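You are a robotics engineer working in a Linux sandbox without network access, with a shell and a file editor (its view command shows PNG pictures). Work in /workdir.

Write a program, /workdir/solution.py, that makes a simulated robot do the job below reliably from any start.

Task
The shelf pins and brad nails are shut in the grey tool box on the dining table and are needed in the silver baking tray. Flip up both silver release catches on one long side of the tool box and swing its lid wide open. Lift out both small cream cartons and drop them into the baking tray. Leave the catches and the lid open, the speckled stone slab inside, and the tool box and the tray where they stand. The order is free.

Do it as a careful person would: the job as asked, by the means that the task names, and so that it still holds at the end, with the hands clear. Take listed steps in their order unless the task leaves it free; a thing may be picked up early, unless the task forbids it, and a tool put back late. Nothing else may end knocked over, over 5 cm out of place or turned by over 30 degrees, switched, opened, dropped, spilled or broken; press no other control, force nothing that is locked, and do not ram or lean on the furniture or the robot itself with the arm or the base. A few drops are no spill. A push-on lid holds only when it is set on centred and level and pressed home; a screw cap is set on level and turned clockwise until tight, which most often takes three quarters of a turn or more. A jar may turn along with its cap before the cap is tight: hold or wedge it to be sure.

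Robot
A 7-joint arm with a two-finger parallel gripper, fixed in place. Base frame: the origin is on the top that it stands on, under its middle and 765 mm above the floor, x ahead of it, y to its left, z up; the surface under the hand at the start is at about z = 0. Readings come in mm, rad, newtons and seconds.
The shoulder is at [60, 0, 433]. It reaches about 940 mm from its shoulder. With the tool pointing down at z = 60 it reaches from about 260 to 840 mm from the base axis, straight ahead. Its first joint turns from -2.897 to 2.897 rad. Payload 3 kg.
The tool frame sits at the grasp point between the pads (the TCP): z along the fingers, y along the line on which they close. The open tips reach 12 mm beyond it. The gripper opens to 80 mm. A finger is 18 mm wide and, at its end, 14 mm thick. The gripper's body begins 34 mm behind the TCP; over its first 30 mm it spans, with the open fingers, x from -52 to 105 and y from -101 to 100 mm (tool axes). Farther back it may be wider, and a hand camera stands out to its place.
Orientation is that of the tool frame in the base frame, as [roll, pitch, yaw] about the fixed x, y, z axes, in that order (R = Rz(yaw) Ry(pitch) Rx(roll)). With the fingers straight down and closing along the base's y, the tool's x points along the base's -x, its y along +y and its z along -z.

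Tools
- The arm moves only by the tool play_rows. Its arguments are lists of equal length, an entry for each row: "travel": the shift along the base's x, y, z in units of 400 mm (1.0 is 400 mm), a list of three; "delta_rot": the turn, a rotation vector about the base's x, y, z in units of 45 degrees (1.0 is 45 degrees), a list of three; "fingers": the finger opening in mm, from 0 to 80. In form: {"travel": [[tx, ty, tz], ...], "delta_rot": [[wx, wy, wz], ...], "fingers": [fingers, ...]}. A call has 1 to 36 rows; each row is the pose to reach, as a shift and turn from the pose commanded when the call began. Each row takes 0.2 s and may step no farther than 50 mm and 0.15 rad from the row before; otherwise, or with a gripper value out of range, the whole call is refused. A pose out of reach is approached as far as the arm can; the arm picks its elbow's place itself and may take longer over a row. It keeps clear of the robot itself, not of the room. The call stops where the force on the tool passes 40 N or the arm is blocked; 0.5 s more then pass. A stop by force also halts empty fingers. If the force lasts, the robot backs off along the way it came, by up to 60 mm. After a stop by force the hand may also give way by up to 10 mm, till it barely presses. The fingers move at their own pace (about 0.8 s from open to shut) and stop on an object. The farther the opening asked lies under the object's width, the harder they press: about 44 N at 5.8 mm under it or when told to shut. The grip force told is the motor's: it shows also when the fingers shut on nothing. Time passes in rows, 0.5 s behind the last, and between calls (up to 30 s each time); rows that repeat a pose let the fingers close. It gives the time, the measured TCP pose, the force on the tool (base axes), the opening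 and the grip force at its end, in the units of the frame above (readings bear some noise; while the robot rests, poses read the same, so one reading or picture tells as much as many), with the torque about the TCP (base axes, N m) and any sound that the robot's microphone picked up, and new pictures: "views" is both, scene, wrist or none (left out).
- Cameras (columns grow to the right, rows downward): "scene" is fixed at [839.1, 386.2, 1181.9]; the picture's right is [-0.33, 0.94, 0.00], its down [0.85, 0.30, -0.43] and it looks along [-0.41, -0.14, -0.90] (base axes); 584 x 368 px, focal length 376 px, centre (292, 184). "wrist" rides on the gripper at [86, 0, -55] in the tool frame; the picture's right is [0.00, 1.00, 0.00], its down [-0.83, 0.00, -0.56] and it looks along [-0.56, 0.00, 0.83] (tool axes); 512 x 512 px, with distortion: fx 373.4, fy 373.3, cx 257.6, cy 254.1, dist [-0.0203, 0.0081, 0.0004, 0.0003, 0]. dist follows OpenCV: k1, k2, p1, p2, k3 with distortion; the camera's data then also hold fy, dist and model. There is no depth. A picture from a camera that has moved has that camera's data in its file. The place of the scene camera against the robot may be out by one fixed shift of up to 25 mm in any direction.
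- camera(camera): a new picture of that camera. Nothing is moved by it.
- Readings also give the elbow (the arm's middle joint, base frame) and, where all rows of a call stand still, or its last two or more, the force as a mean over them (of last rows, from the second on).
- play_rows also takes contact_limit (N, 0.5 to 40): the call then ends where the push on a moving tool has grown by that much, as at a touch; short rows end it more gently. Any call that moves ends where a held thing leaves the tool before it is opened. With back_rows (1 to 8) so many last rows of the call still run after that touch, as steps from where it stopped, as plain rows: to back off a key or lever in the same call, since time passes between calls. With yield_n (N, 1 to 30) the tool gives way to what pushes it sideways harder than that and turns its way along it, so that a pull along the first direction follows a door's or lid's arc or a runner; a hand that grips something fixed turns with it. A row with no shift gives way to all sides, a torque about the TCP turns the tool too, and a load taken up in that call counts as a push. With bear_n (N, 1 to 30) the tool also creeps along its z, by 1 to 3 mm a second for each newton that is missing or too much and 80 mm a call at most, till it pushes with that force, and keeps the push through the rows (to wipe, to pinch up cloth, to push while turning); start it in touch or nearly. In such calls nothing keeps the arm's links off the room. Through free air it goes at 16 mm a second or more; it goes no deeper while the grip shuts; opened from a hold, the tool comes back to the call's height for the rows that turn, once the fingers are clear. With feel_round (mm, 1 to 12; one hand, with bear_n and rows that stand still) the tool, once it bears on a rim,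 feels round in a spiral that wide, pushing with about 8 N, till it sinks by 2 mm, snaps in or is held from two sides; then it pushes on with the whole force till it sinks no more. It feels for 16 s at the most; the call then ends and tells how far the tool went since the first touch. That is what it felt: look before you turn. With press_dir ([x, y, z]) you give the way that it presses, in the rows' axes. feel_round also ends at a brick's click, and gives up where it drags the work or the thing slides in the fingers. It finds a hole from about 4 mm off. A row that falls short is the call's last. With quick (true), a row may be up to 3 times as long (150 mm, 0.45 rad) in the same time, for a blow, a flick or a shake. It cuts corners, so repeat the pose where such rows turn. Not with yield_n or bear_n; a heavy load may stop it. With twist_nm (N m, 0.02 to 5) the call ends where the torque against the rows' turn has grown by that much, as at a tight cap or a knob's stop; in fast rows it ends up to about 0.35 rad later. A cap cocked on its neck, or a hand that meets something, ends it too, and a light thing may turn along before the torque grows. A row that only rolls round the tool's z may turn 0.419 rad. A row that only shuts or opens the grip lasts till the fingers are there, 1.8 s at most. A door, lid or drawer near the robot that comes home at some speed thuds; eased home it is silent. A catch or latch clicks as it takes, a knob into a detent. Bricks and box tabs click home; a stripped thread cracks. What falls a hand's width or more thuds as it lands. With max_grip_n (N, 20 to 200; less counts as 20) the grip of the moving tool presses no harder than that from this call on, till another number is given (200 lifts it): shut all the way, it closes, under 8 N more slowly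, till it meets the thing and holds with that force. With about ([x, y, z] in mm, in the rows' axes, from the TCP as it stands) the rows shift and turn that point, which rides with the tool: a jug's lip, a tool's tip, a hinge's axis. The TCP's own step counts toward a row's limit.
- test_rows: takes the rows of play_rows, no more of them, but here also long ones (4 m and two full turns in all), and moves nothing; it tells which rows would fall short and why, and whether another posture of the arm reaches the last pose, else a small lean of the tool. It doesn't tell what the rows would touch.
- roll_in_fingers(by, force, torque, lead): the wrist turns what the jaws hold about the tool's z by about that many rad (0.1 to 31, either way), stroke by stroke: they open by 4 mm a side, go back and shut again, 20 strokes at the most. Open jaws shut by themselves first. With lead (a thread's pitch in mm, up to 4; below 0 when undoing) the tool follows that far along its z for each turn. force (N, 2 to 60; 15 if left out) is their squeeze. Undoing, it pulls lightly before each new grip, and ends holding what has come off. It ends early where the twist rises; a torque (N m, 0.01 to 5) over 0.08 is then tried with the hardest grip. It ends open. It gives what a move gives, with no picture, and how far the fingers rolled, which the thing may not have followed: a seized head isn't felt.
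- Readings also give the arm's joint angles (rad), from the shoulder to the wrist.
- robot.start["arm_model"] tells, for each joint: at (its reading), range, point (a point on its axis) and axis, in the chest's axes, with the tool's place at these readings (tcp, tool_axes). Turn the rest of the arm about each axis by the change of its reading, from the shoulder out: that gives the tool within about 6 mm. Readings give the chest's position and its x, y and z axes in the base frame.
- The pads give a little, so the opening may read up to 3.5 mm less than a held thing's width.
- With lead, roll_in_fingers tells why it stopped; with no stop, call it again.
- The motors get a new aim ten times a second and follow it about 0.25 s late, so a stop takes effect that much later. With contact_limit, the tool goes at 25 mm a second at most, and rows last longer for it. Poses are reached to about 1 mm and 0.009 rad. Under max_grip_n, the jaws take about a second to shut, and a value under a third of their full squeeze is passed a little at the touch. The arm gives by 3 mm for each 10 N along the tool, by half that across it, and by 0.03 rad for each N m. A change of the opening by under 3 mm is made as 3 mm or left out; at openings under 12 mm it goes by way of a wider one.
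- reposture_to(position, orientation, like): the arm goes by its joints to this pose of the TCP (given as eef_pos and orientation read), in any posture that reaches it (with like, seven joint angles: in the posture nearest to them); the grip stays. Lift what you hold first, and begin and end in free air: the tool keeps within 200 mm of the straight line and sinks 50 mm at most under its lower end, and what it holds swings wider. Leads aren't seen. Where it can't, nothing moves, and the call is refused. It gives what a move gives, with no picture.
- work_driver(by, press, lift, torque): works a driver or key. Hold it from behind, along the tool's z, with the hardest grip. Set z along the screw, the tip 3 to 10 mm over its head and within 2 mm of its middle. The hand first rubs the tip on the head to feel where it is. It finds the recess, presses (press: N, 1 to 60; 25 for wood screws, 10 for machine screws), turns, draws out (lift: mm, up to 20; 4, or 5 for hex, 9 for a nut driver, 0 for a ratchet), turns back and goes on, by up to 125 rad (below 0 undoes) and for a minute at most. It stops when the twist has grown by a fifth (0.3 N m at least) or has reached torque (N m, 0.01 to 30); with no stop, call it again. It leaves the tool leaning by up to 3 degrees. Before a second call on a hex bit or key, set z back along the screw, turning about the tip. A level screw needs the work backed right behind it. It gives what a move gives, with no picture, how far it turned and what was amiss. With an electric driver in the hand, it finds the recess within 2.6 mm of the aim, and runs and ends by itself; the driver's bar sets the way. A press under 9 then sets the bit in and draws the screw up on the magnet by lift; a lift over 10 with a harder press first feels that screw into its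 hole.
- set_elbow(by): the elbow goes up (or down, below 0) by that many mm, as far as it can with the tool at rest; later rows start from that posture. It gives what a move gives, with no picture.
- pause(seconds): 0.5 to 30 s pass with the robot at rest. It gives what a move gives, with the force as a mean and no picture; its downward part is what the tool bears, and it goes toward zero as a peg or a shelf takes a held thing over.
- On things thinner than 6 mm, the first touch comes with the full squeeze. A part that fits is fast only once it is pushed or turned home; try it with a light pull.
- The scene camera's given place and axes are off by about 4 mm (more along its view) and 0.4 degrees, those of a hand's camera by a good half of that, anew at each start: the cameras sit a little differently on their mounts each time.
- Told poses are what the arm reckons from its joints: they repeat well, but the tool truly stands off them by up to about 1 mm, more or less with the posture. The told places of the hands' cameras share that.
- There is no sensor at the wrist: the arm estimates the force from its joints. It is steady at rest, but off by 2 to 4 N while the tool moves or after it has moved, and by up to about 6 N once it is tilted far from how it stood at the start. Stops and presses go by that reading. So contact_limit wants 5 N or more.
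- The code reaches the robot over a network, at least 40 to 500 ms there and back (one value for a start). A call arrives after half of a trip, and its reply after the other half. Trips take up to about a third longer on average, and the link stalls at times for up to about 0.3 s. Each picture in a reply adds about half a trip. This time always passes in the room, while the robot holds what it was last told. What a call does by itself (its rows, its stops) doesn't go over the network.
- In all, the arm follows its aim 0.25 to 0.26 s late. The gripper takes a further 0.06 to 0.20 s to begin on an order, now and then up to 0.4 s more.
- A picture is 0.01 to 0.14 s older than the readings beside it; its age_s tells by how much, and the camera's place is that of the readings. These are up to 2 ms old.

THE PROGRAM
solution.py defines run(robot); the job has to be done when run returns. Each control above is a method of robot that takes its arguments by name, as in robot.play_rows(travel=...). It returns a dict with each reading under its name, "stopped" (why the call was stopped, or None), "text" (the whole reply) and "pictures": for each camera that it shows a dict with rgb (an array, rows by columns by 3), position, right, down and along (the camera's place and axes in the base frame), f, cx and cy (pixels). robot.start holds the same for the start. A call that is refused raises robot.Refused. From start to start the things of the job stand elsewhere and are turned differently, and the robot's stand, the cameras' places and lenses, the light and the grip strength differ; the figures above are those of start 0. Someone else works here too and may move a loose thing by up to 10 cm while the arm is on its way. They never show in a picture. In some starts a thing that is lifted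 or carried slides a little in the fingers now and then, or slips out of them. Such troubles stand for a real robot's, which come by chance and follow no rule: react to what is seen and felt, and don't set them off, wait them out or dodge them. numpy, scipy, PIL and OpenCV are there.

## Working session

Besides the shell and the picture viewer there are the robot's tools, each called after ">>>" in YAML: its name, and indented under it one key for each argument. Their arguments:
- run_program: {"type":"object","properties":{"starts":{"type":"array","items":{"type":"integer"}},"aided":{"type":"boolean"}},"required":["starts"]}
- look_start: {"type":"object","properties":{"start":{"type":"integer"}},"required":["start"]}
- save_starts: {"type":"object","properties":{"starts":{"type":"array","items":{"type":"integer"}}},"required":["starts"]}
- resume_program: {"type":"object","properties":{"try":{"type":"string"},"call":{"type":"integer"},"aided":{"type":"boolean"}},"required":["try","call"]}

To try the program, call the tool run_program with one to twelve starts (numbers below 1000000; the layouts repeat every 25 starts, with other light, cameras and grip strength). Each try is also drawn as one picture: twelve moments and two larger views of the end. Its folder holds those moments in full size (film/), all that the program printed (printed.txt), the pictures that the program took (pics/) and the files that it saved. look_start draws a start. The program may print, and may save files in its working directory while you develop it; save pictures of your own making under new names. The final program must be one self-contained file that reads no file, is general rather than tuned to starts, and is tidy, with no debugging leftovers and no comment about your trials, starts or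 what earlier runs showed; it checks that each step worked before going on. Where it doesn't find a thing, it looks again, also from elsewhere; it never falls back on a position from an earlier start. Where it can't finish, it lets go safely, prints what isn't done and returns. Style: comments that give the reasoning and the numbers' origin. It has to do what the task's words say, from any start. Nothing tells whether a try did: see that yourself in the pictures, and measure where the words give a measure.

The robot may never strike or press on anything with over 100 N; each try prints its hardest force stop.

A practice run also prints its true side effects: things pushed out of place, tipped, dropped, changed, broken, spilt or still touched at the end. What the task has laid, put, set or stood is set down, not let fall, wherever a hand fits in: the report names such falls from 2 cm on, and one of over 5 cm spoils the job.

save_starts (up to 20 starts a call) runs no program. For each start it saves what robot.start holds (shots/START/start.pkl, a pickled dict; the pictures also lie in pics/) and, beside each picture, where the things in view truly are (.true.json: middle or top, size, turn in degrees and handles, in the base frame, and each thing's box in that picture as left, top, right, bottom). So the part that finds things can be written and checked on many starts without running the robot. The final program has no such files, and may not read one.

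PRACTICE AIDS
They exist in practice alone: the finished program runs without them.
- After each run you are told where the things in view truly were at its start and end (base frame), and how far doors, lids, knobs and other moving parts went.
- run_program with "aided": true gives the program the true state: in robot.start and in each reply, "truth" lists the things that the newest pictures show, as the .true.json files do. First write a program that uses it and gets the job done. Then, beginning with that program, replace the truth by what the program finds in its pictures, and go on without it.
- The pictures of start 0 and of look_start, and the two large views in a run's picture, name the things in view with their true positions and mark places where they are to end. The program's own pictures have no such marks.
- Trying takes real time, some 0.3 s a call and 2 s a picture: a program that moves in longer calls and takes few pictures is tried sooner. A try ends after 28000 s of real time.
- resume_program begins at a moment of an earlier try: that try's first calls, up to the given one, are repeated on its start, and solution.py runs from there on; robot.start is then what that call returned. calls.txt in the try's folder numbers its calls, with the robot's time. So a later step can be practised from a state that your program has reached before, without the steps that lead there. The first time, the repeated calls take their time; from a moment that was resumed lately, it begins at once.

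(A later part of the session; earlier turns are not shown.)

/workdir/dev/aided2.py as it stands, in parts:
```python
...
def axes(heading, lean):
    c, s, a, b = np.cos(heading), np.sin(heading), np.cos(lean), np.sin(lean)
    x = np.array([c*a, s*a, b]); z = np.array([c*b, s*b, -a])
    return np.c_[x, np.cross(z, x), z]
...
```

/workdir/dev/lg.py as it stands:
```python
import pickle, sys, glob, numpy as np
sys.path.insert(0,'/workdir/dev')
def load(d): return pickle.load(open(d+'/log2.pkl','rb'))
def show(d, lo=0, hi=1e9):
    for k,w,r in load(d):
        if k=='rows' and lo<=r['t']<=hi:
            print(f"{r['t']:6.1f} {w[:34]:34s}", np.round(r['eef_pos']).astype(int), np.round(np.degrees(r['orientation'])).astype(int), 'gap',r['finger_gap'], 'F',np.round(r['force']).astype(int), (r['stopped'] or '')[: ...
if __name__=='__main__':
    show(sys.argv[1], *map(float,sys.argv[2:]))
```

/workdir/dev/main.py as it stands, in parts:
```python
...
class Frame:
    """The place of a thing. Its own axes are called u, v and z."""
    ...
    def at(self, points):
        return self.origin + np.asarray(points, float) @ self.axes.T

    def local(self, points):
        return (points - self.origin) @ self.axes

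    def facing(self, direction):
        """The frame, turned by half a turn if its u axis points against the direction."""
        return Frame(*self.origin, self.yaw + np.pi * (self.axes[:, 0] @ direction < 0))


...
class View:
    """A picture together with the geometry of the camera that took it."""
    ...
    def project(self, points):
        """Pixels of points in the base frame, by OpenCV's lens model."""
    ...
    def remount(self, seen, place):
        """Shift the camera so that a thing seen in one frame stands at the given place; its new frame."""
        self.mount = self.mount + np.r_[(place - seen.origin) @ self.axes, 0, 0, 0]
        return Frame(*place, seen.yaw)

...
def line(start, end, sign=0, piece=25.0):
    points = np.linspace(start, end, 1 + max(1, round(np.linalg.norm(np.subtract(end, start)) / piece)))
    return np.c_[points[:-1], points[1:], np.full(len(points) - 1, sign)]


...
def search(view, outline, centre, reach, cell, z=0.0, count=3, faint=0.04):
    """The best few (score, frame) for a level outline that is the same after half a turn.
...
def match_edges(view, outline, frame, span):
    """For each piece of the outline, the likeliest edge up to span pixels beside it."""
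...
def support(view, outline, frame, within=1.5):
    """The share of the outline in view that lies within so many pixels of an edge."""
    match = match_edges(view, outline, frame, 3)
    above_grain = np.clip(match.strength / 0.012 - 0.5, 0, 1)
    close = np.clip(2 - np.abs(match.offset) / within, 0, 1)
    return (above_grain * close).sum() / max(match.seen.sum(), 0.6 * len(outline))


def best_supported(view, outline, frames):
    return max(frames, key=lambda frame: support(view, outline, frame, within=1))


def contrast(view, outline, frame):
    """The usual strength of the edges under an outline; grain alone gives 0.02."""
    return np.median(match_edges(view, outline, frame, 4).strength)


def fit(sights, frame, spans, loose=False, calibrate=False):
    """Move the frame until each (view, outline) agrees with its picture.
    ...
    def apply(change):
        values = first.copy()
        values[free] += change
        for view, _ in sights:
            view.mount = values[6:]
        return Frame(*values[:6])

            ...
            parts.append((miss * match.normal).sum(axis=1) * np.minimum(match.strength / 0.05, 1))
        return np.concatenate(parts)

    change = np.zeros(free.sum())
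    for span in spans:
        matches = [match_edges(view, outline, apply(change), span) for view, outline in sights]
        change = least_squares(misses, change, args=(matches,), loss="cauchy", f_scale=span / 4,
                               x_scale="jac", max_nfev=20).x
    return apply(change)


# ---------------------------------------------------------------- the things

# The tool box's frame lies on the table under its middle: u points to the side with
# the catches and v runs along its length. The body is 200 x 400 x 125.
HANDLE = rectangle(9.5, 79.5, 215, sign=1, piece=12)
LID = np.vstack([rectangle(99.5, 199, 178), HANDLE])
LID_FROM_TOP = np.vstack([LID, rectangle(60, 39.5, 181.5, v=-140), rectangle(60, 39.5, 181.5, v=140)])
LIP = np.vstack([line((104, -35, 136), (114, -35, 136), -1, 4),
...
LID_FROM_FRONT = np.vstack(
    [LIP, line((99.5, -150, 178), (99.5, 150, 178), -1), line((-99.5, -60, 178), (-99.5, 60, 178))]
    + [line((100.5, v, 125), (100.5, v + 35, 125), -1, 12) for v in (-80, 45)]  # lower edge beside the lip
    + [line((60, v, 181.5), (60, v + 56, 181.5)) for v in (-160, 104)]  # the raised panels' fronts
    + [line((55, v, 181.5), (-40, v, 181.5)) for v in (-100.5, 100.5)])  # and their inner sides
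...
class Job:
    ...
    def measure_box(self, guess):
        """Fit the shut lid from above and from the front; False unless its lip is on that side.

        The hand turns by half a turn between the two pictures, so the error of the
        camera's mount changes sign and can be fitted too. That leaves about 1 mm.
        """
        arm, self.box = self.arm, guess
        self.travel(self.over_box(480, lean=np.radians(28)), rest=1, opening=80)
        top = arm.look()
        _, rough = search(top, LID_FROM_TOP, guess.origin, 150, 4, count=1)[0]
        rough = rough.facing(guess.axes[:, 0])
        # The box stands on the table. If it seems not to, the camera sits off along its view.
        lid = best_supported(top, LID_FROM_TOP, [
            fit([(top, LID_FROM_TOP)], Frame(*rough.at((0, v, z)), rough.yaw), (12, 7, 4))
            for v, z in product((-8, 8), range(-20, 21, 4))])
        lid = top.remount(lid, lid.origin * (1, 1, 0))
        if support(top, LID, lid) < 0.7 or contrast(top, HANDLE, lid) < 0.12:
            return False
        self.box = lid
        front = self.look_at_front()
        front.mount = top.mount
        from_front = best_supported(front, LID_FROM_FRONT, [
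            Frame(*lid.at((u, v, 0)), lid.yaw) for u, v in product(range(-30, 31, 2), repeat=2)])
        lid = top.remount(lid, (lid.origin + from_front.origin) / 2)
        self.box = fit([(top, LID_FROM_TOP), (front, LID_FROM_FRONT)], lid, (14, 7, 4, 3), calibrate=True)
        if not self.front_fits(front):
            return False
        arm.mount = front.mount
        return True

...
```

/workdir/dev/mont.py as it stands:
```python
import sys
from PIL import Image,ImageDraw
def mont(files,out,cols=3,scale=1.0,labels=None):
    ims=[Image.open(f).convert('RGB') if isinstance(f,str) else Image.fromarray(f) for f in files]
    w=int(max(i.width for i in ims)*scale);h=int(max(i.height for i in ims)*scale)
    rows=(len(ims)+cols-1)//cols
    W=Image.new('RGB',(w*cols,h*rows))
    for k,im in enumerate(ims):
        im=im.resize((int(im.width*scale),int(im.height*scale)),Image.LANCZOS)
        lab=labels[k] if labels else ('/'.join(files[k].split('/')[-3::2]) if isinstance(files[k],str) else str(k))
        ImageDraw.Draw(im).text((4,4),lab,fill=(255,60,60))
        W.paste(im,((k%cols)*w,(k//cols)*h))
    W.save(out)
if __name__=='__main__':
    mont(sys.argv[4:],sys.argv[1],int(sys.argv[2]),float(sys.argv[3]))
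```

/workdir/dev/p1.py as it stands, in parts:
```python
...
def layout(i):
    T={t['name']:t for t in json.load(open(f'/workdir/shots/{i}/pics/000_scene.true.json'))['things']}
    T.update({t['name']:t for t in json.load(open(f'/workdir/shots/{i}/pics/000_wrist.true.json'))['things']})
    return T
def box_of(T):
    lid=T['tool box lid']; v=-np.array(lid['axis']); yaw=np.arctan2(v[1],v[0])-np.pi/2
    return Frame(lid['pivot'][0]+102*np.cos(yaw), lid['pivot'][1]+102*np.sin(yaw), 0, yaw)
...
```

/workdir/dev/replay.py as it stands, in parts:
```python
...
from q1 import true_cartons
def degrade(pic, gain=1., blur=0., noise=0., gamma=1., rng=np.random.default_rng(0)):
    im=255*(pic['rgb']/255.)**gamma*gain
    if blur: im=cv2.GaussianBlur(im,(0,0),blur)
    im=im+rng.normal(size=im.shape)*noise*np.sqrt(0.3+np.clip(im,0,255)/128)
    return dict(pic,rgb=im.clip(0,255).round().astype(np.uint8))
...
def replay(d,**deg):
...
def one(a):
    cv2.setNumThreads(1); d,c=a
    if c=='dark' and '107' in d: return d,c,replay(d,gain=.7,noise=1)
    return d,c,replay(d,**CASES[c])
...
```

```bash
cd /workdir/dev && cat > q15.py <<'EOF'
import lg, numpy as np, cv2, sys
from main import *
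from p1 import layout, box_of
from mont import mont
def draw(im,v,o,f,c):
    for r in o:
        p=v.project(f.at([r[:3],r[3:6]])); cv2.line(im,tuple(p[0].round().astype(int)),tuple(p[1].round().astype(int)),c,1)
ims=[]
for d in ('014_start108',):
    L=lg.load('/workdir/runs/'+d); B=box_of(layout(int(d.split('start')[1])%25))
    g=Frame(*[r['args'][0][1] for k,w,r in L if k=='note' and w=='measure_box'][0])
    p=[r['pictures']['wrist'] for k,w,r in L if k=='camera' and w.startswith('measure_box')][0]; top=View(p)
    rough=search(top,LID_FROM_TOP,g.origin,150,4,count=1)[0][1].facing(g.axes[:,0])
    fs=[fit([(top, LID_FROM_TOP)], Frame(*rough.at((0, v, z)), rough.yaw), (12, 7, 4)) for v, z in product((-8, 8), range(-20, 21, 4))]
    print([(B.local(f.origin).round().tolist(),round(float(support(top,LID_FROM_TOP,f,1)),2)) for f in fs])
    lid=best_supported(top,LID_FROM_TOP,fs); lid=top.remount(lid,lid.origin*(1,1,0))
    im=p['rgb'].copy(); draw(im,top,LID_FROM_TOP,lid,(255,0,0)); ims.append(im)
    p=[r['pictures']['wrist'] for k,w,r in L if k=='camera' and w.startswith('look_at_front<measure_box')][0]; front=View(p,top.mount)
    S=np.array([[support(front,LID_FROM_FRONT,Frame(*lid.at((u,v,0)),lid.yaw),1) for v in range(-30,31,2)] for u in range(-6,7,1)])
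    np.set_printoptions(linewidth=200); print((S*100).round().astype(int))
    im=p['rgb'].copy(); draw(im,front,LID_FROM_FRONT,lid,(255,0,0)); ims.append(im)
mont(ims,'/workdir/v/a.png',2,1.4)
EOF
python q15.py
```

```text
[([-0.0, -6.0, -20.0], 0.5), ([-1.0, -4.0, -16.0], 0.58), ([-1.0, -2.0, -12.0], 0.71), ([-1.0, 0.0, -8.0], 0.9), ([-1.0, 1.0, -4.0], 0.97), ([-1.0, 0.0, 0.0], 0.63), ([-2.0, -3.0, 4.0], 0.54), ([-2.0, -6.0, 8.0], 0.6), ([-2.0, -7.0, 12.0], 0.64), ([-2.0, -9.0, 16.0], 0.58), ([-3.0, -10.0, 20.0], 0.54), ([-0.0, 8.0, -20.0], 0.51), ([-1.0, 5.0, -16.0], 0.62), ([-1.0, -2.0, -12.0], 0.71), ([-1.0, 1.0, -8.0], 0.95), ([-1.0, 1.0, -4.0], 0.97), ([-1.0, 0.0, 0.0], 0.63), ([-2.0, 5.0, 4.0], 0.49), ([-2.0, 9.0, 8.0], 0.55), ([-2.0, 10.0, 12.0], 0.66), ([-2.0, 11.0, 16.0], 0.58), ([-2.0, 8.0, 20.0], 0.56)]
[[38 29 36 31 32 36 22 28 30 33 20 23 29 32 29 29 24 20 24 27 28 41 25 24 26 28 22 26 29 28 24]
 [37 24 32 27 32 28 25 22 26 23 19 16 24 26 29 27 26 16 25 25 27 31 25 21 25 31 27 27 32 26 26]
 [38 22 34 23 31 28 24 21 20 18 15 15 24 24 28 27 25 18 20 24 24 28 18 19 26 25 25 25 27 28 23]
 [29 23 31 24 32 34 17 22 18 23 15 19 20 23 22 24 20 22 12 21 19 28 13 19 22 22 21 26 24 32 20]
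 [29 16 31 21 24 30 13 22 20 24 19 19 22 25 30 31 24 26 17 30 24 33 25 29 25 26 29 30 28 38 26]
 [24 12 19 16 17 19 11 16 19 16 17 14 25 25 24 26 17 23 18 26 27 34 24 25 31 29 29 28 33 34 26]
 [23  7 18 16 17 18  9 10 15 17 19 12 25 23 27 25 18 20 11 19 24 30 21 19 23 21 23 22 17 23 15]
 [34 24 35 30 34 37 28 27 33 31 30 25 35 37 39 38 30 32 30 28 34 38 29 24 28 30 33 30 23 31 22]
 [65 55 69 62 64 70 58 61 62 62 62 57 66 68 68 69 61 63 63 59 64 68 59 59 58 56 59 56 49 56 46]
 [73 65 76 69 72 80 70 76 77 75 73 71 80 81 82 81 75 76 77 74 75 80 72 78 72 74 75 69 71 72 65]
 [60 49 53 56 53 55 48 50 54 54 51 52 58 61 59 60 55 57 53 55 55 60 53 62 56 61 58 55 59 61 54]
 [37 28 37 33 33 33 27 29 34 36 30 30 37 44 35 39 31 31 29 28 36 39 34 43 38 38 40 33 36 40 34]
 [46 50 47 46 45 54 41 47 47 51 46 50 53 60 55 55 53 53 53 48 55 56 57 60 59 50 59 50 52 60 55]]
```

View /workdir/v/a.png

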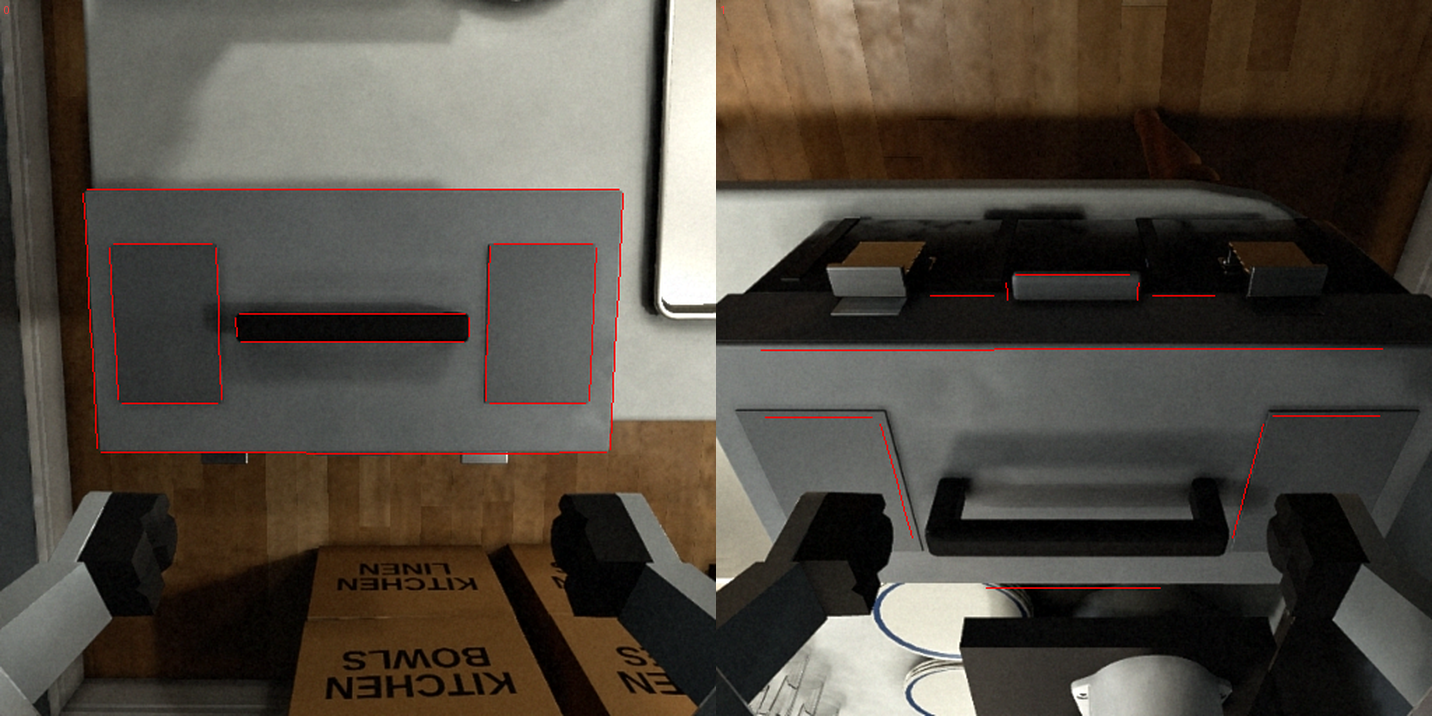

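```bash
cd /workdir && python - <<'EOF'
s = open('dev/main.py').read()
a = s.index("        _, rough = search(top, LID_FROM_TOP"); b = s.index("        lid = top.remount(lid, lid.origin * (1, 1, 0))")
s = s[:a] + '''        _, lid = search(top, LID_FROM_TOP, guess.origin, 150, 4, count=1)[0]
        # The box stands on the table. If it seems not to, the camera sits off along its view.
        lid = best_fit(top, LID_FROM_TOP, lid.facing(guess.axes[:, 0]), product((0,), (-8, 8), range(-20, 21, 4)))
''' + s[b:]
a = s.index("        from_front = best_supported("); b = s.index("        lid = top.remount(lid, (lid.origin")
s = s[:a] + '''        from_front = best_fit(front, LID_FROM_FRONT, lid, product(range(-20, 21, 10), range(-20, 21, 10), (0,)))
''' + s[b:]
a = s.index("def best_supported("); b = s.index("def contrast(")
s = s[:a] + s[b:]
s = s.replace('''    return apply(change)


# ---------------------------------------------------------------- the things''', '''    return apply(change)


def best_fit(view, outline, frame, shifts):
    """The best supported of the fits that begin at these shifts from the frame."""
    fits = [fit([(view, outline)], Frame(*frame.at(shift), frame.yaw), (12, 7, 4)) for shift in shifts]
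    return max(fits, key=lambda fitted: support(view, outline, fitted, within=1))


# ---------------------------------------------------------------- the things''')
open('dev/main.py', 'w').write(s)
EOF
cd dev; time python q14.py main 0; python q14.py main 1.5; python q14.py main 2.5;  python q14.py main 3.5
```

```text
['main', '0'] ok 42 / 43 u err 50/90/max [0.7 1.4 2.1] v err [0.6 1.2 2.9] support min/5% [0.94 0.97]
[[107.     0.     0.59   8.42   0.37   0.    -0.    -0.     0.    -0.     0.     0.     0.     0.  ]]
['main', '1.5'] ok 127 / 129 u err 50/90/max [1.2 2.2 3.3] v err [0.5 1.7 3.4] support min/5% [0.94 0.97]
[[107.     0.     1.36   7.77   0.31  -0.75  -4.49  -7.48   0.14   0.15  -0.43   0.     0.     0.  ]
 [108.     0.     0.65  10.07   0.33  -4.3   -0.54   3.13   0.75  -0.1    0.28   0.     0.     0.  ]]
['main', '2.5'] ok 127 / 129 u err 50/90/max [1.4 2.6 4.4] v err [0.6 1.9 3.4] support min/5% [0.94 0.97]
[[ 15.     0.     1.45  12.16   0.22  -5.37  -3.51   2.95  -0.26   0.26   0.4    0.     0.     0.  ]
 [107.     0.    10.41  14.43   0.28   1.42  -7.08  -0.33   0.89  -0.75   0.3    0.     0.     0.  ]]
['main', '3.5'] ok 107 / 129 u err 50/90/max [1.5 2.8 5.4] v err [0.7 2.  4. ] support min/5% [0.81 0.98]
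[[ 14.     0.    20.79   0.17   0.4    1.96  14.38  -1.2    0.08  -0.36   0.23   0.     0.     0.  ]
 [ 15.     0.     1.47  12.42   0.2   -7.51  -4.92   4.14  -0.37   0.37   0.57   0.     0.     0.  ]
 [ 15.     0.     1.36  11.1    0.14  -7.58   5.34  -6.25   1.47   0.51  -0.38   0.     0.     0.  ]
 [ 14.     0.    21.24  15.59   0.34   1.96  14.38  -1.2    0.08  -0.36   0.23   0.     0.     0.  ]
 [ 17.     0.     2.22   7.84   0.4   -4.26  -4.58  -2.33  -0.04  -1.59   0.65   0.     0.     0.  ]
 [104.     0.     0.54  11.74   0.52  11.46  -1.49  -3.06  -0.32   0.73  -0.29   0.     0.     0.  ]
 [105.     0.     0.47   8.7    0.33  -0.33   6.56  20.87  -0.04  -0.17   0.74   0.     0.     0.  ]
 [107.     0.    20.11  11.4    0.45   1.99  -9.91  -0.46   1.25  -1.05   0.42   0.     0.     0.  ]
 [107.     0.     7.9   16.31   0.29  -1.75 -10.47 -17.45   0.33   0.35  -1.     0.     0.     0.  ]
 [108.     0.     1.83   8.33   0.48  15.36   0.27  21.14  -0.83   0.48   0.76   0.     0.     0.  ]
 [108.     0.     0.18   9.76   0.34 -10.02  -1.26   7.31   1.76  -0.24   0.65   0.     0.     0.  ]
 [108.     0.    11.24  19.46   0.46  -3.1    5.36  26.57   1.08  -1.08  -0.84   0.     0.     0.  ]
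 [125.     0.     2.18  10.05   0.19 -13.18 -14.24  -2.07  -0.29  -0.59  -0.39   0.     0.     0.  ]
 [133.     0.    20.51  17.31   0.3   -5.14  -9.96  11.54   0.79   0.02  -0.35   0.     0.     0.  ]
 [133.     0.    20.59   1.65   0.42   6.14  15.08  16.3   -0.01   0.29  -0.83   0.     0.     0.  ]
 [137.     0.    13.79  12.72   0.29  -1.85  -0.21  10.17  -1.82  -0.59   0.12   0.     0.     0.  ]
 [151.     0.     1.43   8.68   0.23 -10.42  -5.95 -11.87   0.89  -1.16   0.71   0.     0.     0.  ]
 [155.     1.     5.43   4.04   1.     2.18  -7.3   -4.36   0.07   1.27  -1.92  -7.12   9.33   2.33]
 [155.     0.     1.86   9.7    0.38  -8.41  -3.36   5.69   0.54  -1.28  -0.17   0.     0.     0.  ]
 [156.     0.    11.35   2.53   0.4    3.25   8.69  16.19  -0.84  -0.95   0.4    0.     0.     0.  ]
 [158.     0.     2.3    7.24   0.33  11.78   1.92 -15.12  -0.61   0.67  -2.26   0.     0.     0.  ]
 [280.     0.     0.54   8.67   0.23   6.47 -16.21  -4.25  -0.43  -0.3   -0.03   0.     0.     0.  ]
 [298.     0.    12.28   0.22   0.51   0.98  11.71  12.95  -0.58   0.41  -0.46   0.     0.     0.  ]]
real	0m25.831s
user	0m48.820s
sys	0m0.653s
```

```bash
cd /workdir && python - <<'EOF'
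s = open('dev/main.py').read()
a = s.index("def best_fit("); b = s.index("# ---------------------------------------------------------------- the things")
s = s[:a] + '''def best_fit(view, outline, frame, shifts):
    """Of the fits that begin at these shifts from the frame, the one that lies on the clearest edges."""
    def worth(fitted):
        match = match_edges(view, outline, fitted, 3)
        return np.minimum(match.strength, 0.15) @ np.exp(-(match.offset / 2) ** 2)

    return max((fit([(view, outline)], Frame(*frame.at(shift), frame.yaw), (12, 7, 4)) for shift in shifts), key=worth)


''' + s[b:]
open('dev/main.py', 'w').write(s)
EOF
cd dev; time python q14.py main 0; python q14.py main 1.5; python q14.py main 2.5;  python q14.py main 3.5
```

```text
['main', '0'] ok 43 / 43 u err 50/90/max [0.7 1.4 2.1] v err [0.6 1.2 3. ] support min/5% [0.94 0.97]
[]
['main', '1.5'] ok 129 / 129 u err 50/90/max [1.1 2.1 3.3] v err [0.5 1.7 3.4] support min/5% [0.94 0.97]
[]
['main', '2.5'] ok 128 / 129 u err 50/90/max [1.4 2.6 4.4] v err [0.6 1.9 3.4] support min/5% [0.94 0.97]
[[107.     0.    20.     7.7    0.31   1.42  -7.08  -0.33   0.89  -0.75   0.3    0.     0.     0.  ]]
['main', '3.5'] ok 113 / 129 u err 50/90/max [1.5 2.8 5.4] v err [0.7 2.1 7. ] support min/5% [0.77 0.97]
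[[ 14.     0.    18.83   0.12   0.41   1.96  14.38  -1.2    0.08  -0.36   0.23   0.     0.     0.  ]
 [ 14.     0.    18.9    0.35   0.4    1.96  14.38  -1.2    0.08  -0.36   0.23   0.     0.     0.  ]
 [ 17.     0.     2.23   7.75   0.4   -4.26  -4.58  -2.33  -0.04  -1.59   0.65   0.     0.     0.  ]
 [104.     1.     0.61   7.     0.77  11.46  -1.49  -3.06  -0.32   0.73  -0.29  -9.94   2.46   4.2 ]
 [107.     0.    20.26   7.82   0.44   1.99  -9.91  -0.46   1.25  -1.05   0.42   0.     0.     0.  ]
 [107.     0.    21.74   5.68   0.24  -1.75 -10.47 -17.45   0.33   0.35  -1.     0.     0.     0.  ]
 [108.     0.     1.82   8.33   0.51  15.36   0.27  21.14  -0.83   0.48   0.76   0.     0.     0.  ]
 [108.     0.     0.2    7.02   0.4  -10.02  -1.26   7.31   1.76  -0.24   0.65   0.     0.     0.  ]
 [125.     0.     2.18  10.05   0.19 -13.18 -14.24  -2.07  -0.29  -0.59  -0.39   0.     0.     0.  ]
 [133.     0.    18.01   3.28   0.35  -5.14  -9.96  11.54   0.79   0.02  -0.35   0.     0.     0.  ]
 [133.     0.    20.59   1.65   0.42   6.14  15.08  16.3   -0.01   0.29  -0.83   0.     0.     0.  ]
 [137.     0.    13.77   0.26   0.27  -1.85  -0.21  10.17  -1.82  -0.59   0.12   0.     0.     0.  ]
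 [151.     0.     1.43   8.68   0.23 -10.42  -5.95 -11.87   0.89  -1.16   0.71   0.     0.     0.  ]
 [155.     1.     5.43   4.04   1.     2.18  -7.3   -4.36   0.07   1.27  -1.92  -7.12   9.33   2.33]
 [155.     0.     1.86   9.71   0.38  -8.41  -3.36   5.69   0.54  -1.28  -0.17   0.     0.     0.  ]
 [156.     0.    20.07   1.64   0.25   3.25   8.69  16.19  -0.84  -0.95   0.4    0.     0.     0.  ]
 [158.     0.     2.3    7.24   0.33  11.78   1.92 -15.12  -0.61   0.67  -2.26   0.     0.     0.  ]
 [298.     0.    12.28   0.22   0.51   0.98  11.71  12.95  -0.58   0.41  -0.46   0.     0.     0.  ]]
real	0m27.570s
user	0m51.796s
sys	0m0.746s
```

```bash
cd /workdir/dev && python - <<'EOF'
s=open('replay.py').read()
s=s.replace("def degrade(pic, gain=1., blur=0., noise=0., gamma=1., rng=np.random.default_rng(0)):\n","""def degrade(pic, gain=1., blur=0., noise=0., gamma=1., mount=None, rng=np.random.default_rng(0)):
    if mount is not None and 'dist' in pic and pic['rgb'].shape[0]==512:
        A=np.array([pic[k] for k in('right','down','along')]).T; A2=A@Rotation.from_rotvec(mount[3:]).as_matrix()
        pic=dict(pic,position=np.array(pic['position'])+A@mount[:3],right=A2[:,0],down=A2[:,1],along=A2[:,2])
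""")
s=s.replace("    if c=='dark' and","""    if c.startswith('mount'): return d,c,replay(d,mount=np.random.default_rng([int(d.split('start')[1]),len(c)]).normal(size=6)*[1.5,1.5,3,.0035,.0035,.0035]*1.5)
    if c=='dark' and""")
open('replay.py','w').write(s)
EOF
time timeout 570 python replay.py '/workdir/runs/021*' plain mount mount2 mount33 dark grain blur flat hard
```

```text
plain 6 / 6 {'box': 1.0, 'tray': 3.9, 'carton': 1.9}
mount 6 / 6 {'box': 2.3, 'tray': 3.3, 'carton': 1.8}
mount2 6 / 6 {'box': 0.9, 'tray': 3.8, 'carton': 2.3}
mount33 6 / 6 {'box': 1.7, 'tray': 4.1, 'carton': 2.4}
dark 6 / 6 {'box': 1.0, 'tray': 3.9, 'carton': 1.9}
grain 6 / 6 {'box': 1.0, 'tray': 4.0, 'carton': 1.9}
blur 5 / 6 {'box': 0.9, 'tray': 5.1, 'carton': 2.3}
    /runs/021_start288 ('wants surveys<guesses<find_box, log has measure_box<find_box<do (14 left)', {})
flat 6 / 6 {'box': 0.9, 'tray': 4.2, 'carton': 1.9}
hard 6 / 6 {'box': 1.1, 'tray': 6.2, 'carton': 1.8}
real	3m3.963s
user	5m33.752s
sys	0m18.779s
```

```bash
cd /workdir && cat dev/main.py dev/shim.py > solution.py
```

```text
(no output)
```

>>> run_program:
  starts: [296,301,302,303,304,305,306,307,308,309,310,311]
  aided: true

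```text
start 296: the program ran to its end; ended at 156 s after 74 calls; force stops 0; side effects: none; picture: runs/022_start296/film.png
truly, at the start (base frame, mm): tool box left catch middle [383.0, -329.0, 115.0], turned to 0.0 degrees (shut 0.0, open 100.0); tool box right catch middle [541.0, -170.0, 115.0], turned to 0.0 degrees (shut 0.0, open 100.0); tool box lid middle [383.0, -171.0, 170.0], turned to -0.0 degrees (shut 0.0, open 105.0); baking tray middle [668.0, 165.0, 9.0], turned 49.0 degrees
truly, at the end (base frame, mm): tool box left catch middle [391.0, -338.0, 78.0], turned to 100.0 degrees (shut 0.0, open 100.0); tool box right catch middle [550.0, -180.0, 78.0], turned to 100.0 degrees (shut 0.0, open 100.0); tool box lid middle [259.0, -48.0, 213.0], turned to 105.0 degrees (shut 0.0, open 105.0); shelf pin box middle [696.0, 243.0, 34.0], turned -40.0 degrees; baking tray middle [668.0, 165.0, 9.0], turned 49.0 degrees; brad nail box middle [628.0, 117.0, 34.0], turned -40.0 degrees; tool box middle [382.0, -170.0, 62.0], turned 45.0 degrees
truly, parts that move: tool box left catch turns from 0 (shut) to 100 (open) degrees: 0 at the start, 0 to 100 on the way, 100 at the end; tool box right catch turns from 0 (shut) to 100 (open) degrees: 0 at the start, 0 to 100 on the way, 100 at the end; tool box lid turns from 0 (shut) to 105 (open) degrees: -0 at the start, -0 to 105 on the way, 105 at the end
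Done: the catches and the lid are open, and both cartons are in the tray.

start 301: the program ran to its end; ended at 209 s after 91 calls; force stops 0; side effects: none; picture: runs/022_start301/film.png
truly, at the start (base frame, mm): tool box left catch middle [603.0, 86.0, 115.0], turned to 0.0 degrees (shut 0.0, open 100.0); tool box right catch middle [603.0, 310.0, 115.0], turned to 0.0 degrees (shut 0.0, open 100.0); tool box lid middle [492.0, 198.0, 170.0], turned to -0.0 degrees (shut 0.0, open 105.0); baking tray middle [316.0, 657.0, 9.0], turned 164.0 degrees
truly, at the end (base frame, mm): tool box left catch middle [616.0, 87.0, 78.0], turned to 100.0 degrees (shut 0.0, open 100.0); tool box right catch middle [616.0, 311.0, 78.0], turned to 100.0 degrees (shut 0.0, open 100.0); tool box lid middle [317.0, 199.0, 213.0], turned to 105.0 degrees (shut 0.0, open 105.0); shelf pin box middle [214.0, 654.0, 34.0], turned 44.0 degrees; baking tray middle [316.0, 657.0, 9.0], turned 164.0 degrees; brad nail box middle [348.0, 617.0, 34.0], turned 135.0 degrees; tool box middle [490.0, 199.0, 62.0], turned 90.0 degrees
truly, parts that move: tool box left catch turns from 0 (shut) to 100 (open) degrees: 0 at the start, 0 to 100 on the way, 100 at the end; tool box right catch turns from 0 (shut) to 100 (open) degrees: 0 at the start, 0 to 100 on the way, 100 at the end; tool box lid turns from 0 (shut) to 105 (open) degrees: -0 at the start, -0 to 105 on the way, 105 at the end
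  * pick_up 104 False
  * drag 124 
Done: the catches and the lid are open, and both cartons are in the tray.

start 302: the program ran to its end; ended at 188 s after 80 calls; force stops 0; side effects: none; picture: runs/022_start302/film.png
truly, at the start (base frame, mm): tool box left catch middle [603.0, 86.0, 115.0], turned to 0.0 degrees (shut 0.0, open 100.0); tool box right catch middle [603.0, 310.0, 115.0], turned to 0.0 degrees (shut 0.0, open 100.0); tool box lid middle [492.0, 198.0, 170.0], turned to -0.0 degrees (shut 0.0, open 105.0); baking tray middle [410.0, 737.0, 9.0], turned -2.0 degrees
truly, at the end (base frame, mm): tool box left catch middle [616.0, 87.0, 78.0], turned to 100.0 degrees (shut 0.0, open 100.0); tool box right catch middle [616.0, 311.0, 78.0], turned to 100.0 degrees (shut 0.0, open 100.0); tool box lid middle [317.0, 199.0, 213.0], turned to 105.0 degrees (shut 0.0, open 105.0); shelf pin box middle [310.0, 767.0, 34.0], turned -122.0 degrees; baking tray middle [410.0, 737.0, 9.0], turned -2.0 degrees; brad nail box middle [388.0, 674.0, 34.0], turned 163.0 degrees; tool box middle [491.0, 199.0, 62.0], turned 90.0 degrees
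truly, parts that move: tool box left catch turns from 0 (shut) to 100 (open) degrees: 0 at the start, 0 to 100 on the way, 100 at the end; tool box right catch turns from 0 (shut) to 100 (open) degrees: 0 at the start, 0 to 100 on the way, 100 at the end; tool box lid turns from 0 (shut) to 105 (open) degrees: -0 at the start, -0 to 105 on the way, 105 at the end
Done: the catches and the lid are open, and both cartons are in the tray.

start 303: the program ran to its end; ended at 155 s after 75 calls; force stops 0; side effects: none; picture: runs/022_start303/film.png
truly, at the start (base frame, mm): tool box left catch middle [662.0, 38.0, 115.0], turned to 0.0 degrees (shut 0.0, open 100.0); tool box right catch middle [662.0, 262.0, 115.0], turned to 0.0 degrees (shut 0.0, open 100.0); tool box lid middle [551.0, 150.0, 170.0], turned to -0.0 degrees (shut 0.0, open 105.0); baking tray middle [365.0, 619.0, 9.0], turned 36.0 degrees
truly, at the end (base frame, mm): tool box left catch middle [675.0, 39.0, 78.0], turned to 100.0 degrees (shut 0.0, open 100.0); tool box right catch middle [675.0, 263.0, 78.0], turned to 100.0 degrees (shut 0.0, open 100.0); tool box lid middle [376.0, 151.0, 213.0], turned to 105.0 degrees (shut 0.0, open 105.0); shelf pin box middle [283.0, 595.0, 34.0], turned 6.0 degrees; baking tray middle [365.0, 619.0, 9.0], turned 36.0 degrees; brad nail box middle [432.0, 628.0, 34.0], turned 141.0 degrees; tool box middle [549.0, 151.0, 62.0], turned 90.0 degrees
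truly, parts that move: tool box left catch turns from 0 (shut) to 100 (open) degrees: 0 at the start, 0 to 100 on the way, 100 at the end; tool box right catch turns from 0 (shut) to 100 (open) degrees: 0 at the start, 0 to 100 on the way, 100 at the end; tool box lid turns from 0 (shut) to 105 (open) degrees: -0 at the start, -0 to 105 on the way, 105 at the end
Done: the catches and the lid are open, and both cartons are in the tray.

start 304: the program ran to its end; ended at 162 s after 75 calls; force stops 0; side effects: none; picture: runs/022_start304/film.png
truly, at the start (base frame, mm): tool box left catch middle [653.0, -11.0, 115.0], turned to 0.0 degrees (shut 0.0, open 100.0); tool box right catch middle [653.0, 213.0, 115.0], turned to 0.0 degrees (shut 0.0, open 100.0); tool box lid middle [542.0, 101.0, 170.0], turned to -0.0 degrees (shut 0.0, open 105.0); baking tray middle [357.0, 641.0, 9.0], turned -177.0 degrees
truly, at the end (base frame, mm): tool box left catch middle [666.0, -12.0, 78.0], turned to 100.0 degrees (shut 0.0, open 100.0); tool box right catch middle [666.0, 212.0, 78.0], turned to 100.0 degrees (shut 0.0, open 100.0); tool box lid middle [367.0, 100.0, 213.0], turned to 105.0 degrees (shut 0.0, open 105.0); shelf pin box middle [261.0, 602.0, 34.0], turned 3.0 degrees; baking tray middle [357.0, 641.0, 9.0], turned -177.0 degrees; brad nail box middle [400.0, 609.0, 34.0], turned 3.0 degrees; tool box middle [540.0, 100.0, 62.0], turned 90.0 degrees
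truly, parts that move: tool box left catch turns from 0 (shut) to 100 (open) degrees: 0 at the start, 0 to 100 on the way, 100 at the end; tool box right catch turns from 0 (shut) to 100 (open) degrees: 0 at the start, 0 to 100 on the way, 100 at the end; tool box lid turns from 0 (shut) to 105 (open) degrees: -0 at the start, -0 to 105 on the way, 105 at the end
Done: the catches and the lid are open, and both cartons are in the tray.

start 305: the program ran to its end; ended at 166 s after 75 calls; force stops 0; side effects: none; picture: runs/022_start305/film.png
truly, at the start (base frame, mm): tool box left catch middle [549.0, 38.0, 115.0], turned to 0.0 degrees (shut 0.0, open 100.0); tool box right catch middle [549.0, 262.0, 115.0], turned to 0.0 degrees (shut 0.0, open 100.0); tool box lid middle [438.0, 150.0, 170.0], turned to -0.0 degrees (shut 0.0, open 105.0); baking tray middle [445.0, 648.0, 9.0], turned -3.0 degrees; tool box middle [436.0, 150.0, 62.0], turned 90.0 degrees
truly, at the end (base frame, mm): tool box left catch middle [562.0, 37.0, 78.0], turned to 100.0 degrees (shut 0.0, open 100.0); tool box right catch middle [562.0, 261.0, 78.0], turned to 100.0 degrees (shut 0.0, open 100.0); tool box lid middle [263.0, 150.0, 213.0], turned to 105.0 degrees (shut 0.0, open 105.0); shelf pin box middle [344.0, 618.0, 34.0], turned 87.0 degrees; baking tray middle [445.0, 648.0, 9.0], turned -3.0 degrees; brad nail box middle [482.0, 614.0, 34.0], turned -33.0 degrees; tool box middle [437.0, 149.0, 62.0], turned 90.0 degrees
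truly, parts that move: tool box left catch turns from 0 (shut) to 100 (open) degrees: 0 at the start, 0 to 100 on the way, 100 at the end; tool box right catch turns from 0 (shut) to 100 (open) degrees: 0 at the start, 0 to 100 on the way, 100 at the end; tool box lid turns from 0 (shut) to 105 (open) degrees: -0 at the start, -0 to 105 on the way, 105 at the end
Done: the catches and the lid are open, and both cartons are in the tray.

start 306: the program ran to its end; ended at 171 s after 81 calls; force stops 0; side effects: none; picture: runs/022_start306/film.png
truly, at the start (base frame, mm): tool box left catch middle [524.0, 38.0, 115.0], turned to 0.0 degrees (shut 0.0, open 100.0); tool box right catch middle [524.0, 262.0, 115.0], turned to 0.0 degrees (shut 0.0, open 100.0); tool box lid middle [413.0, 150.0, 170.0], turned to -0.0 degrees (shut 0.0, open 105.0); baking tray middle [333.0, 510.0, 9.0], turned 178.0 degrees
truly, at the end (base frame, mm): tool box left catch middle [537.0, 38.0, 78.0], turned to 100.0 degrees (shut 0.0, open 100.0); tool box right catch middle [537.0, 262.0, 78.0], turned to 100.0 degrees (shut 0.0, open 100.0); tool box lid middle [238.0, 150.0, 213.0], turned to 105.0 degrees (shut 0.0, open 105.0); shelf pin box middle [234.0, 508.0, 34.0], turned 88.0 degrees; baking tray middle [333.0, 510.0, 9.0], turned 178.0 degrees; brad nail box middle [415.0, 519.0, 34.0], turned 13.0 degrees; tool box middle [411.0, 150.0, 62.0], turned 90.0 degrees
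truly, parts that move: tool box left catch turns from 0 (shut) to 100 (open) degrees: 0 at the start, 0 to 100 on the way, 100 at the end; tool box right catch turns from 0 (shut) to 100 (open) degrees: 0 at the start, 0 to 100 on the way, 100 at the end; tool box lid turns from 0 (shut) to 105 (open) degrees: -0 at the start, -0 to 105 on the way, 105 at the end
  * pick_up 132 False
Done: the catches and the lid are open, and both cartons are in the tray.

start 307: the program ran to its end; ended at 157 s after 74 calls; force stops 0; side effects: none; picture: runs/022_start307/film.png
truly, at the start (base frame, mm): tool box left catch middle [523.0, 38.0, 115.0], turned to 0.0 degrees (shut 0.0, open 100.0); tool box right catch middle [523.0, 262.0, 115.0], turned to 0.0 degrees (shut 0.0, open 100.0); tool box lid middle [412.0, 150.0, 170.0], turned to -0.0 degrees (shut 0.0, open 105.0); baking tray middle [393.0, 594.0, 9.0], turned 22.0 degrees
truly, at the end (base frame, mm): tool box left catch middle [536.0, 37.0, 78.0], turned to 100.0 degrees (shut 0.0, open 100.0); tool box right catch middle [536.0, 261.0, 78.0], turned to 100.0 degrees (shut 0.0, open 100.0); tool box lid middle [237.0, 149.0, 213.0], turned to 105.0 degrees (shut 0.0, open 105.0); shelf pin box middle [447.0, 614.0, 34.0], turned -23.0 degrees; baking tray middle [393.0, 594.0, 9.0], turned 22.0 degrees; brad nail box middle [307.0, 539.0, 34.0], turned 97.0 degrees; tool box middle [410.0, 149.0, 62.0], turned 90.0 degrees
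truly, parts that move: tool box left catch turns from 0 (shut) to 100 (open) degrees: 0 at the start, 0 to 100 on the way, 100 at the end; tool box right catch turns from 0 (shut) to 100 (open) degrees: 0 at the start, 0 to 100 on the way, 100 at the end; tool box lid turns from 0 (shut) to 105 (open) degrees: -0 at the start, -0 to 105 on the way, 105 at the end
Done: the catches and the lid are open, and both cartons are in the tray.

start 308: the program ran to its end; ended at 175 s after 81 calls; force stops 0; side effects: none; picture: runs/022_start308/film.png
truly, at the start (base frame, mm): tool box left catch middle [603.0, -24.0, 115.0], turned to 0.0 degrees (shut 0.0, open 100.0); tool box right catch middle [603.0, 200.0, 115.0], turned to 0.0 degrees (shut 0.0, open 100.0); tool box lid middle [492.0, 88.0, 170.0], turned to -0.0 degrees (shut 0.0, open 105.0); baking tray middle [296.0, 539.0, 9.0], turned 1.0 degrees
truly, at the end (base frame, mm): tool box left catch middle [616.0, -25.0, 78.0], turned to 100.0 degrees (shut 0.0, open 100.0); tool box right catch middle [616.0, 199.0, 78.0], turned to 100.0 degrees (shut 0.0, open 100.0); tool box lid middle [317.0, 87.0, 213.0], turned to 105.0 degrees (shut 0.0, open 105.0); shelf pin box middle [217.0, 504.0, 34.0], turned 1.0 degrees; baking tray middle [296.0, 539.0, 9.0], turned 1.0 degrees; brad nail box middle [356.0, 566.0, 34.0], turned 1.0 degrees; tool box middle [491.0, 87.0, 62.0], turned 90.0 degrees
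truly, parts that move: tool box left catch turns from 0 (shut) to 100 (open) degrees: 0 at the start, 0 to 100 on the way, 100 at the end; tool box right catch turns from 0 (shut) to 100 (open) degrees: 0 at the start, 0 to 100 on the way, 100 at the end; tool box lid turns from 0 (shut) to 105 (open) degrees: -0 at the start, -0 to 105 on the way, 105 at the end
  * pick_up 134 False
Done: the catches and the lid are open, and both cartons are in the tray.

start 309: the program ran to its end; ended at 164 s after 76 calls; force stops 0; side effects: none; picture: runs/022_start309/film.png
truly, at the start (base frame, mm): tool box left catch middle [510.0, 38.0, 115.0], turned to 0.0 degrees (shut 0.0, open 100.0); tool box right catch middle [510.0, 262.0, 115.0], turned to 0.0 degrees (shut 0.0, open 100.0); tool box lid middle [399.0, 150.0, 170.0], turned to -0.0 degrees (shut 0.0, open 105.0); baking tray middle [170.0, 635.0, 9.0], turned -87.0 degrees
truly, at the end (base frame, mm): tool box left catch middle [523.0, 39.0, 78.0], turned to 100.0 degrees (shut 0.0, open 100.0); tool box right catch middle [523.0, 263.0, 78.0], turned to 100.0 degrees (shut 0.0, open 100.0); tool box lid middle [224.0, 151.0, 213.0], turned to 105.0 degrees (shut 0.0, open 105.0); shelf pin box middle [134.0, 710.0, 34.0], turned 4.0 degrees; baking tray middle [170.0, 635.0, 9.0], turned -87.0 degrees; brad nail box middle [158.0, 572.0, 34.0], turned 33.0 degrees; tool box middle [397.0, 151.0, 62.0], turned 90.0 degrees
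truly, parts that move: tool box left catch turns from 0 (shut) to 100 (open) degrees: 0 at the start, 0 to 100 on the way, 100 at the end; tool box right catch turns from 0 (shut) to 100 (open) degrees: 0 at the start, 0 to 100 on the way, 100 at the end; tool box lid turns from 0 (shut) to 105 (open) degrees: -0 at the start, -0 to 105 on the way, 105 at the end
Done: the catches and the lid are open, and both cartons are in the tray.

start 310: the program ran to its end; ended at 181 s after 75 calls; force stops 0; side effects: none; picture: runs/022_start310/film.png
truly, at the start (base frame, mm): tool box left catch middle [608.0, 38.0, 115.0], turned to 0.0 degrees (shut 0.0, open 100.0); tool box right catch middle [608.0, 262.0, 115.0], turned to 0.0 degrees (shut 0.0, open 100.0); tool box lid middle [497.0, 150.0, 170.0], turned to -0.0 degrees (shut 0.0, open 105.0); baking tray middle [395.0, 607.0, 9.0], turned -83.0 degrees
truly, at the end (base frame, mm): tool box left catch middle [621.0, 37.0, 78.0], turned to 100.0 degrees (shut 0.0, open 100.0); tool box right catch middle [621.0, 261.0, 78.0], turned to 100.0 degrees (shut 0.0, open 100.0); tool box lid middle [322.0, 149.0, 213.0], turned to 105.0 degrees (shut 0.0, open 105.0); shelf pin box middle [403.0, 667.0, 34.0], turned 173.0 degrees; baking tray middle [395.0, 607.0, 9.0], turned -83.0 degrees; brad nail box middle [373.0, 540.0, 34.0], turned 83.0 degrees; tool box middle [495.0, 149.0, 62.0], turned 90.0 degrees
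truly, parts that move: tool box left catch turns from 0 (shut) to 100 (open) degrees: 0 at the start, 0 to 100 on the way, 100 at the end; tool box right catch turns from 0 (shut) to 100 (open) degrees: 0 at the start, 0 to 100 on the way, 100 at the end; tool box lid turns from 0 (shut) to 105 (open) degrees: -0 at the start, -0 to 105 on the way, 105 at the end
Done: the catches and the lid are open, and both cartons are in the tray.

start 311: the program ran to its end; ended at 174 s after 76 calls; force stops 0; side effects: none; picture: runs/022_start311/film.png
truly, at the start (base frame, mm): tool box left catch middle [377.0, -323.0, 115.0], turned to 0.0 degrees (shut 0.0, open 100.0); tool box right catch middle [535.0, -165.0, 115.0], turned to 0.0 degrees (shut 0.0, open 100.0); tool box lid middle [378.0, -165.0, 170.0], turned to -0.0 degrees (shut 0.0, open 105.0); baking tray middle [712.0, 311.0, 9.0], turned -50.0 degrees
truly, at the end (base frame, mm): tool box left catch middle [387.0, -332.0, 78.0], turned to 100.0 degrees (shut 0.0, open 100.0); tool box right catch middle [545.0, -173.0, 78.0], turned to 100.0 degrees (shut 0.0, open 100.0); tool box lid middle [254.0, -42.0, 213.0], turned to 105.0 degrees (shut 0.0, open 105.0); shelf pin box middle [637.0, 351.0, 34.0], turned -50.0 degrees; baking tray middle [712.0, 311.0, 9.0], turned -50.0 degrees; brad nail box middle [727.0, 244.0, 34.0], turned -50.0 degrees; tool box middle [377.0, -164.0, 62.0], turned 45.0 degrees
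truly, parts that move: tool box left catch turns from 0 (shut) to 100 (open) degrees: 0 at the start, 0 to 100 on the way, 100 at the end; tool box right catch turns from 0 (shut) to 100 (open) degrees: 0 at the start, 0 to 100 on the way, 100 at the end; tool box lid turns from 0 (shut) to 105 (open) degrees: -0 at the start, -0 to 105 on the way, 105 at the end
Done: the catches and the lid are open, and both cartons are in the tray.
```

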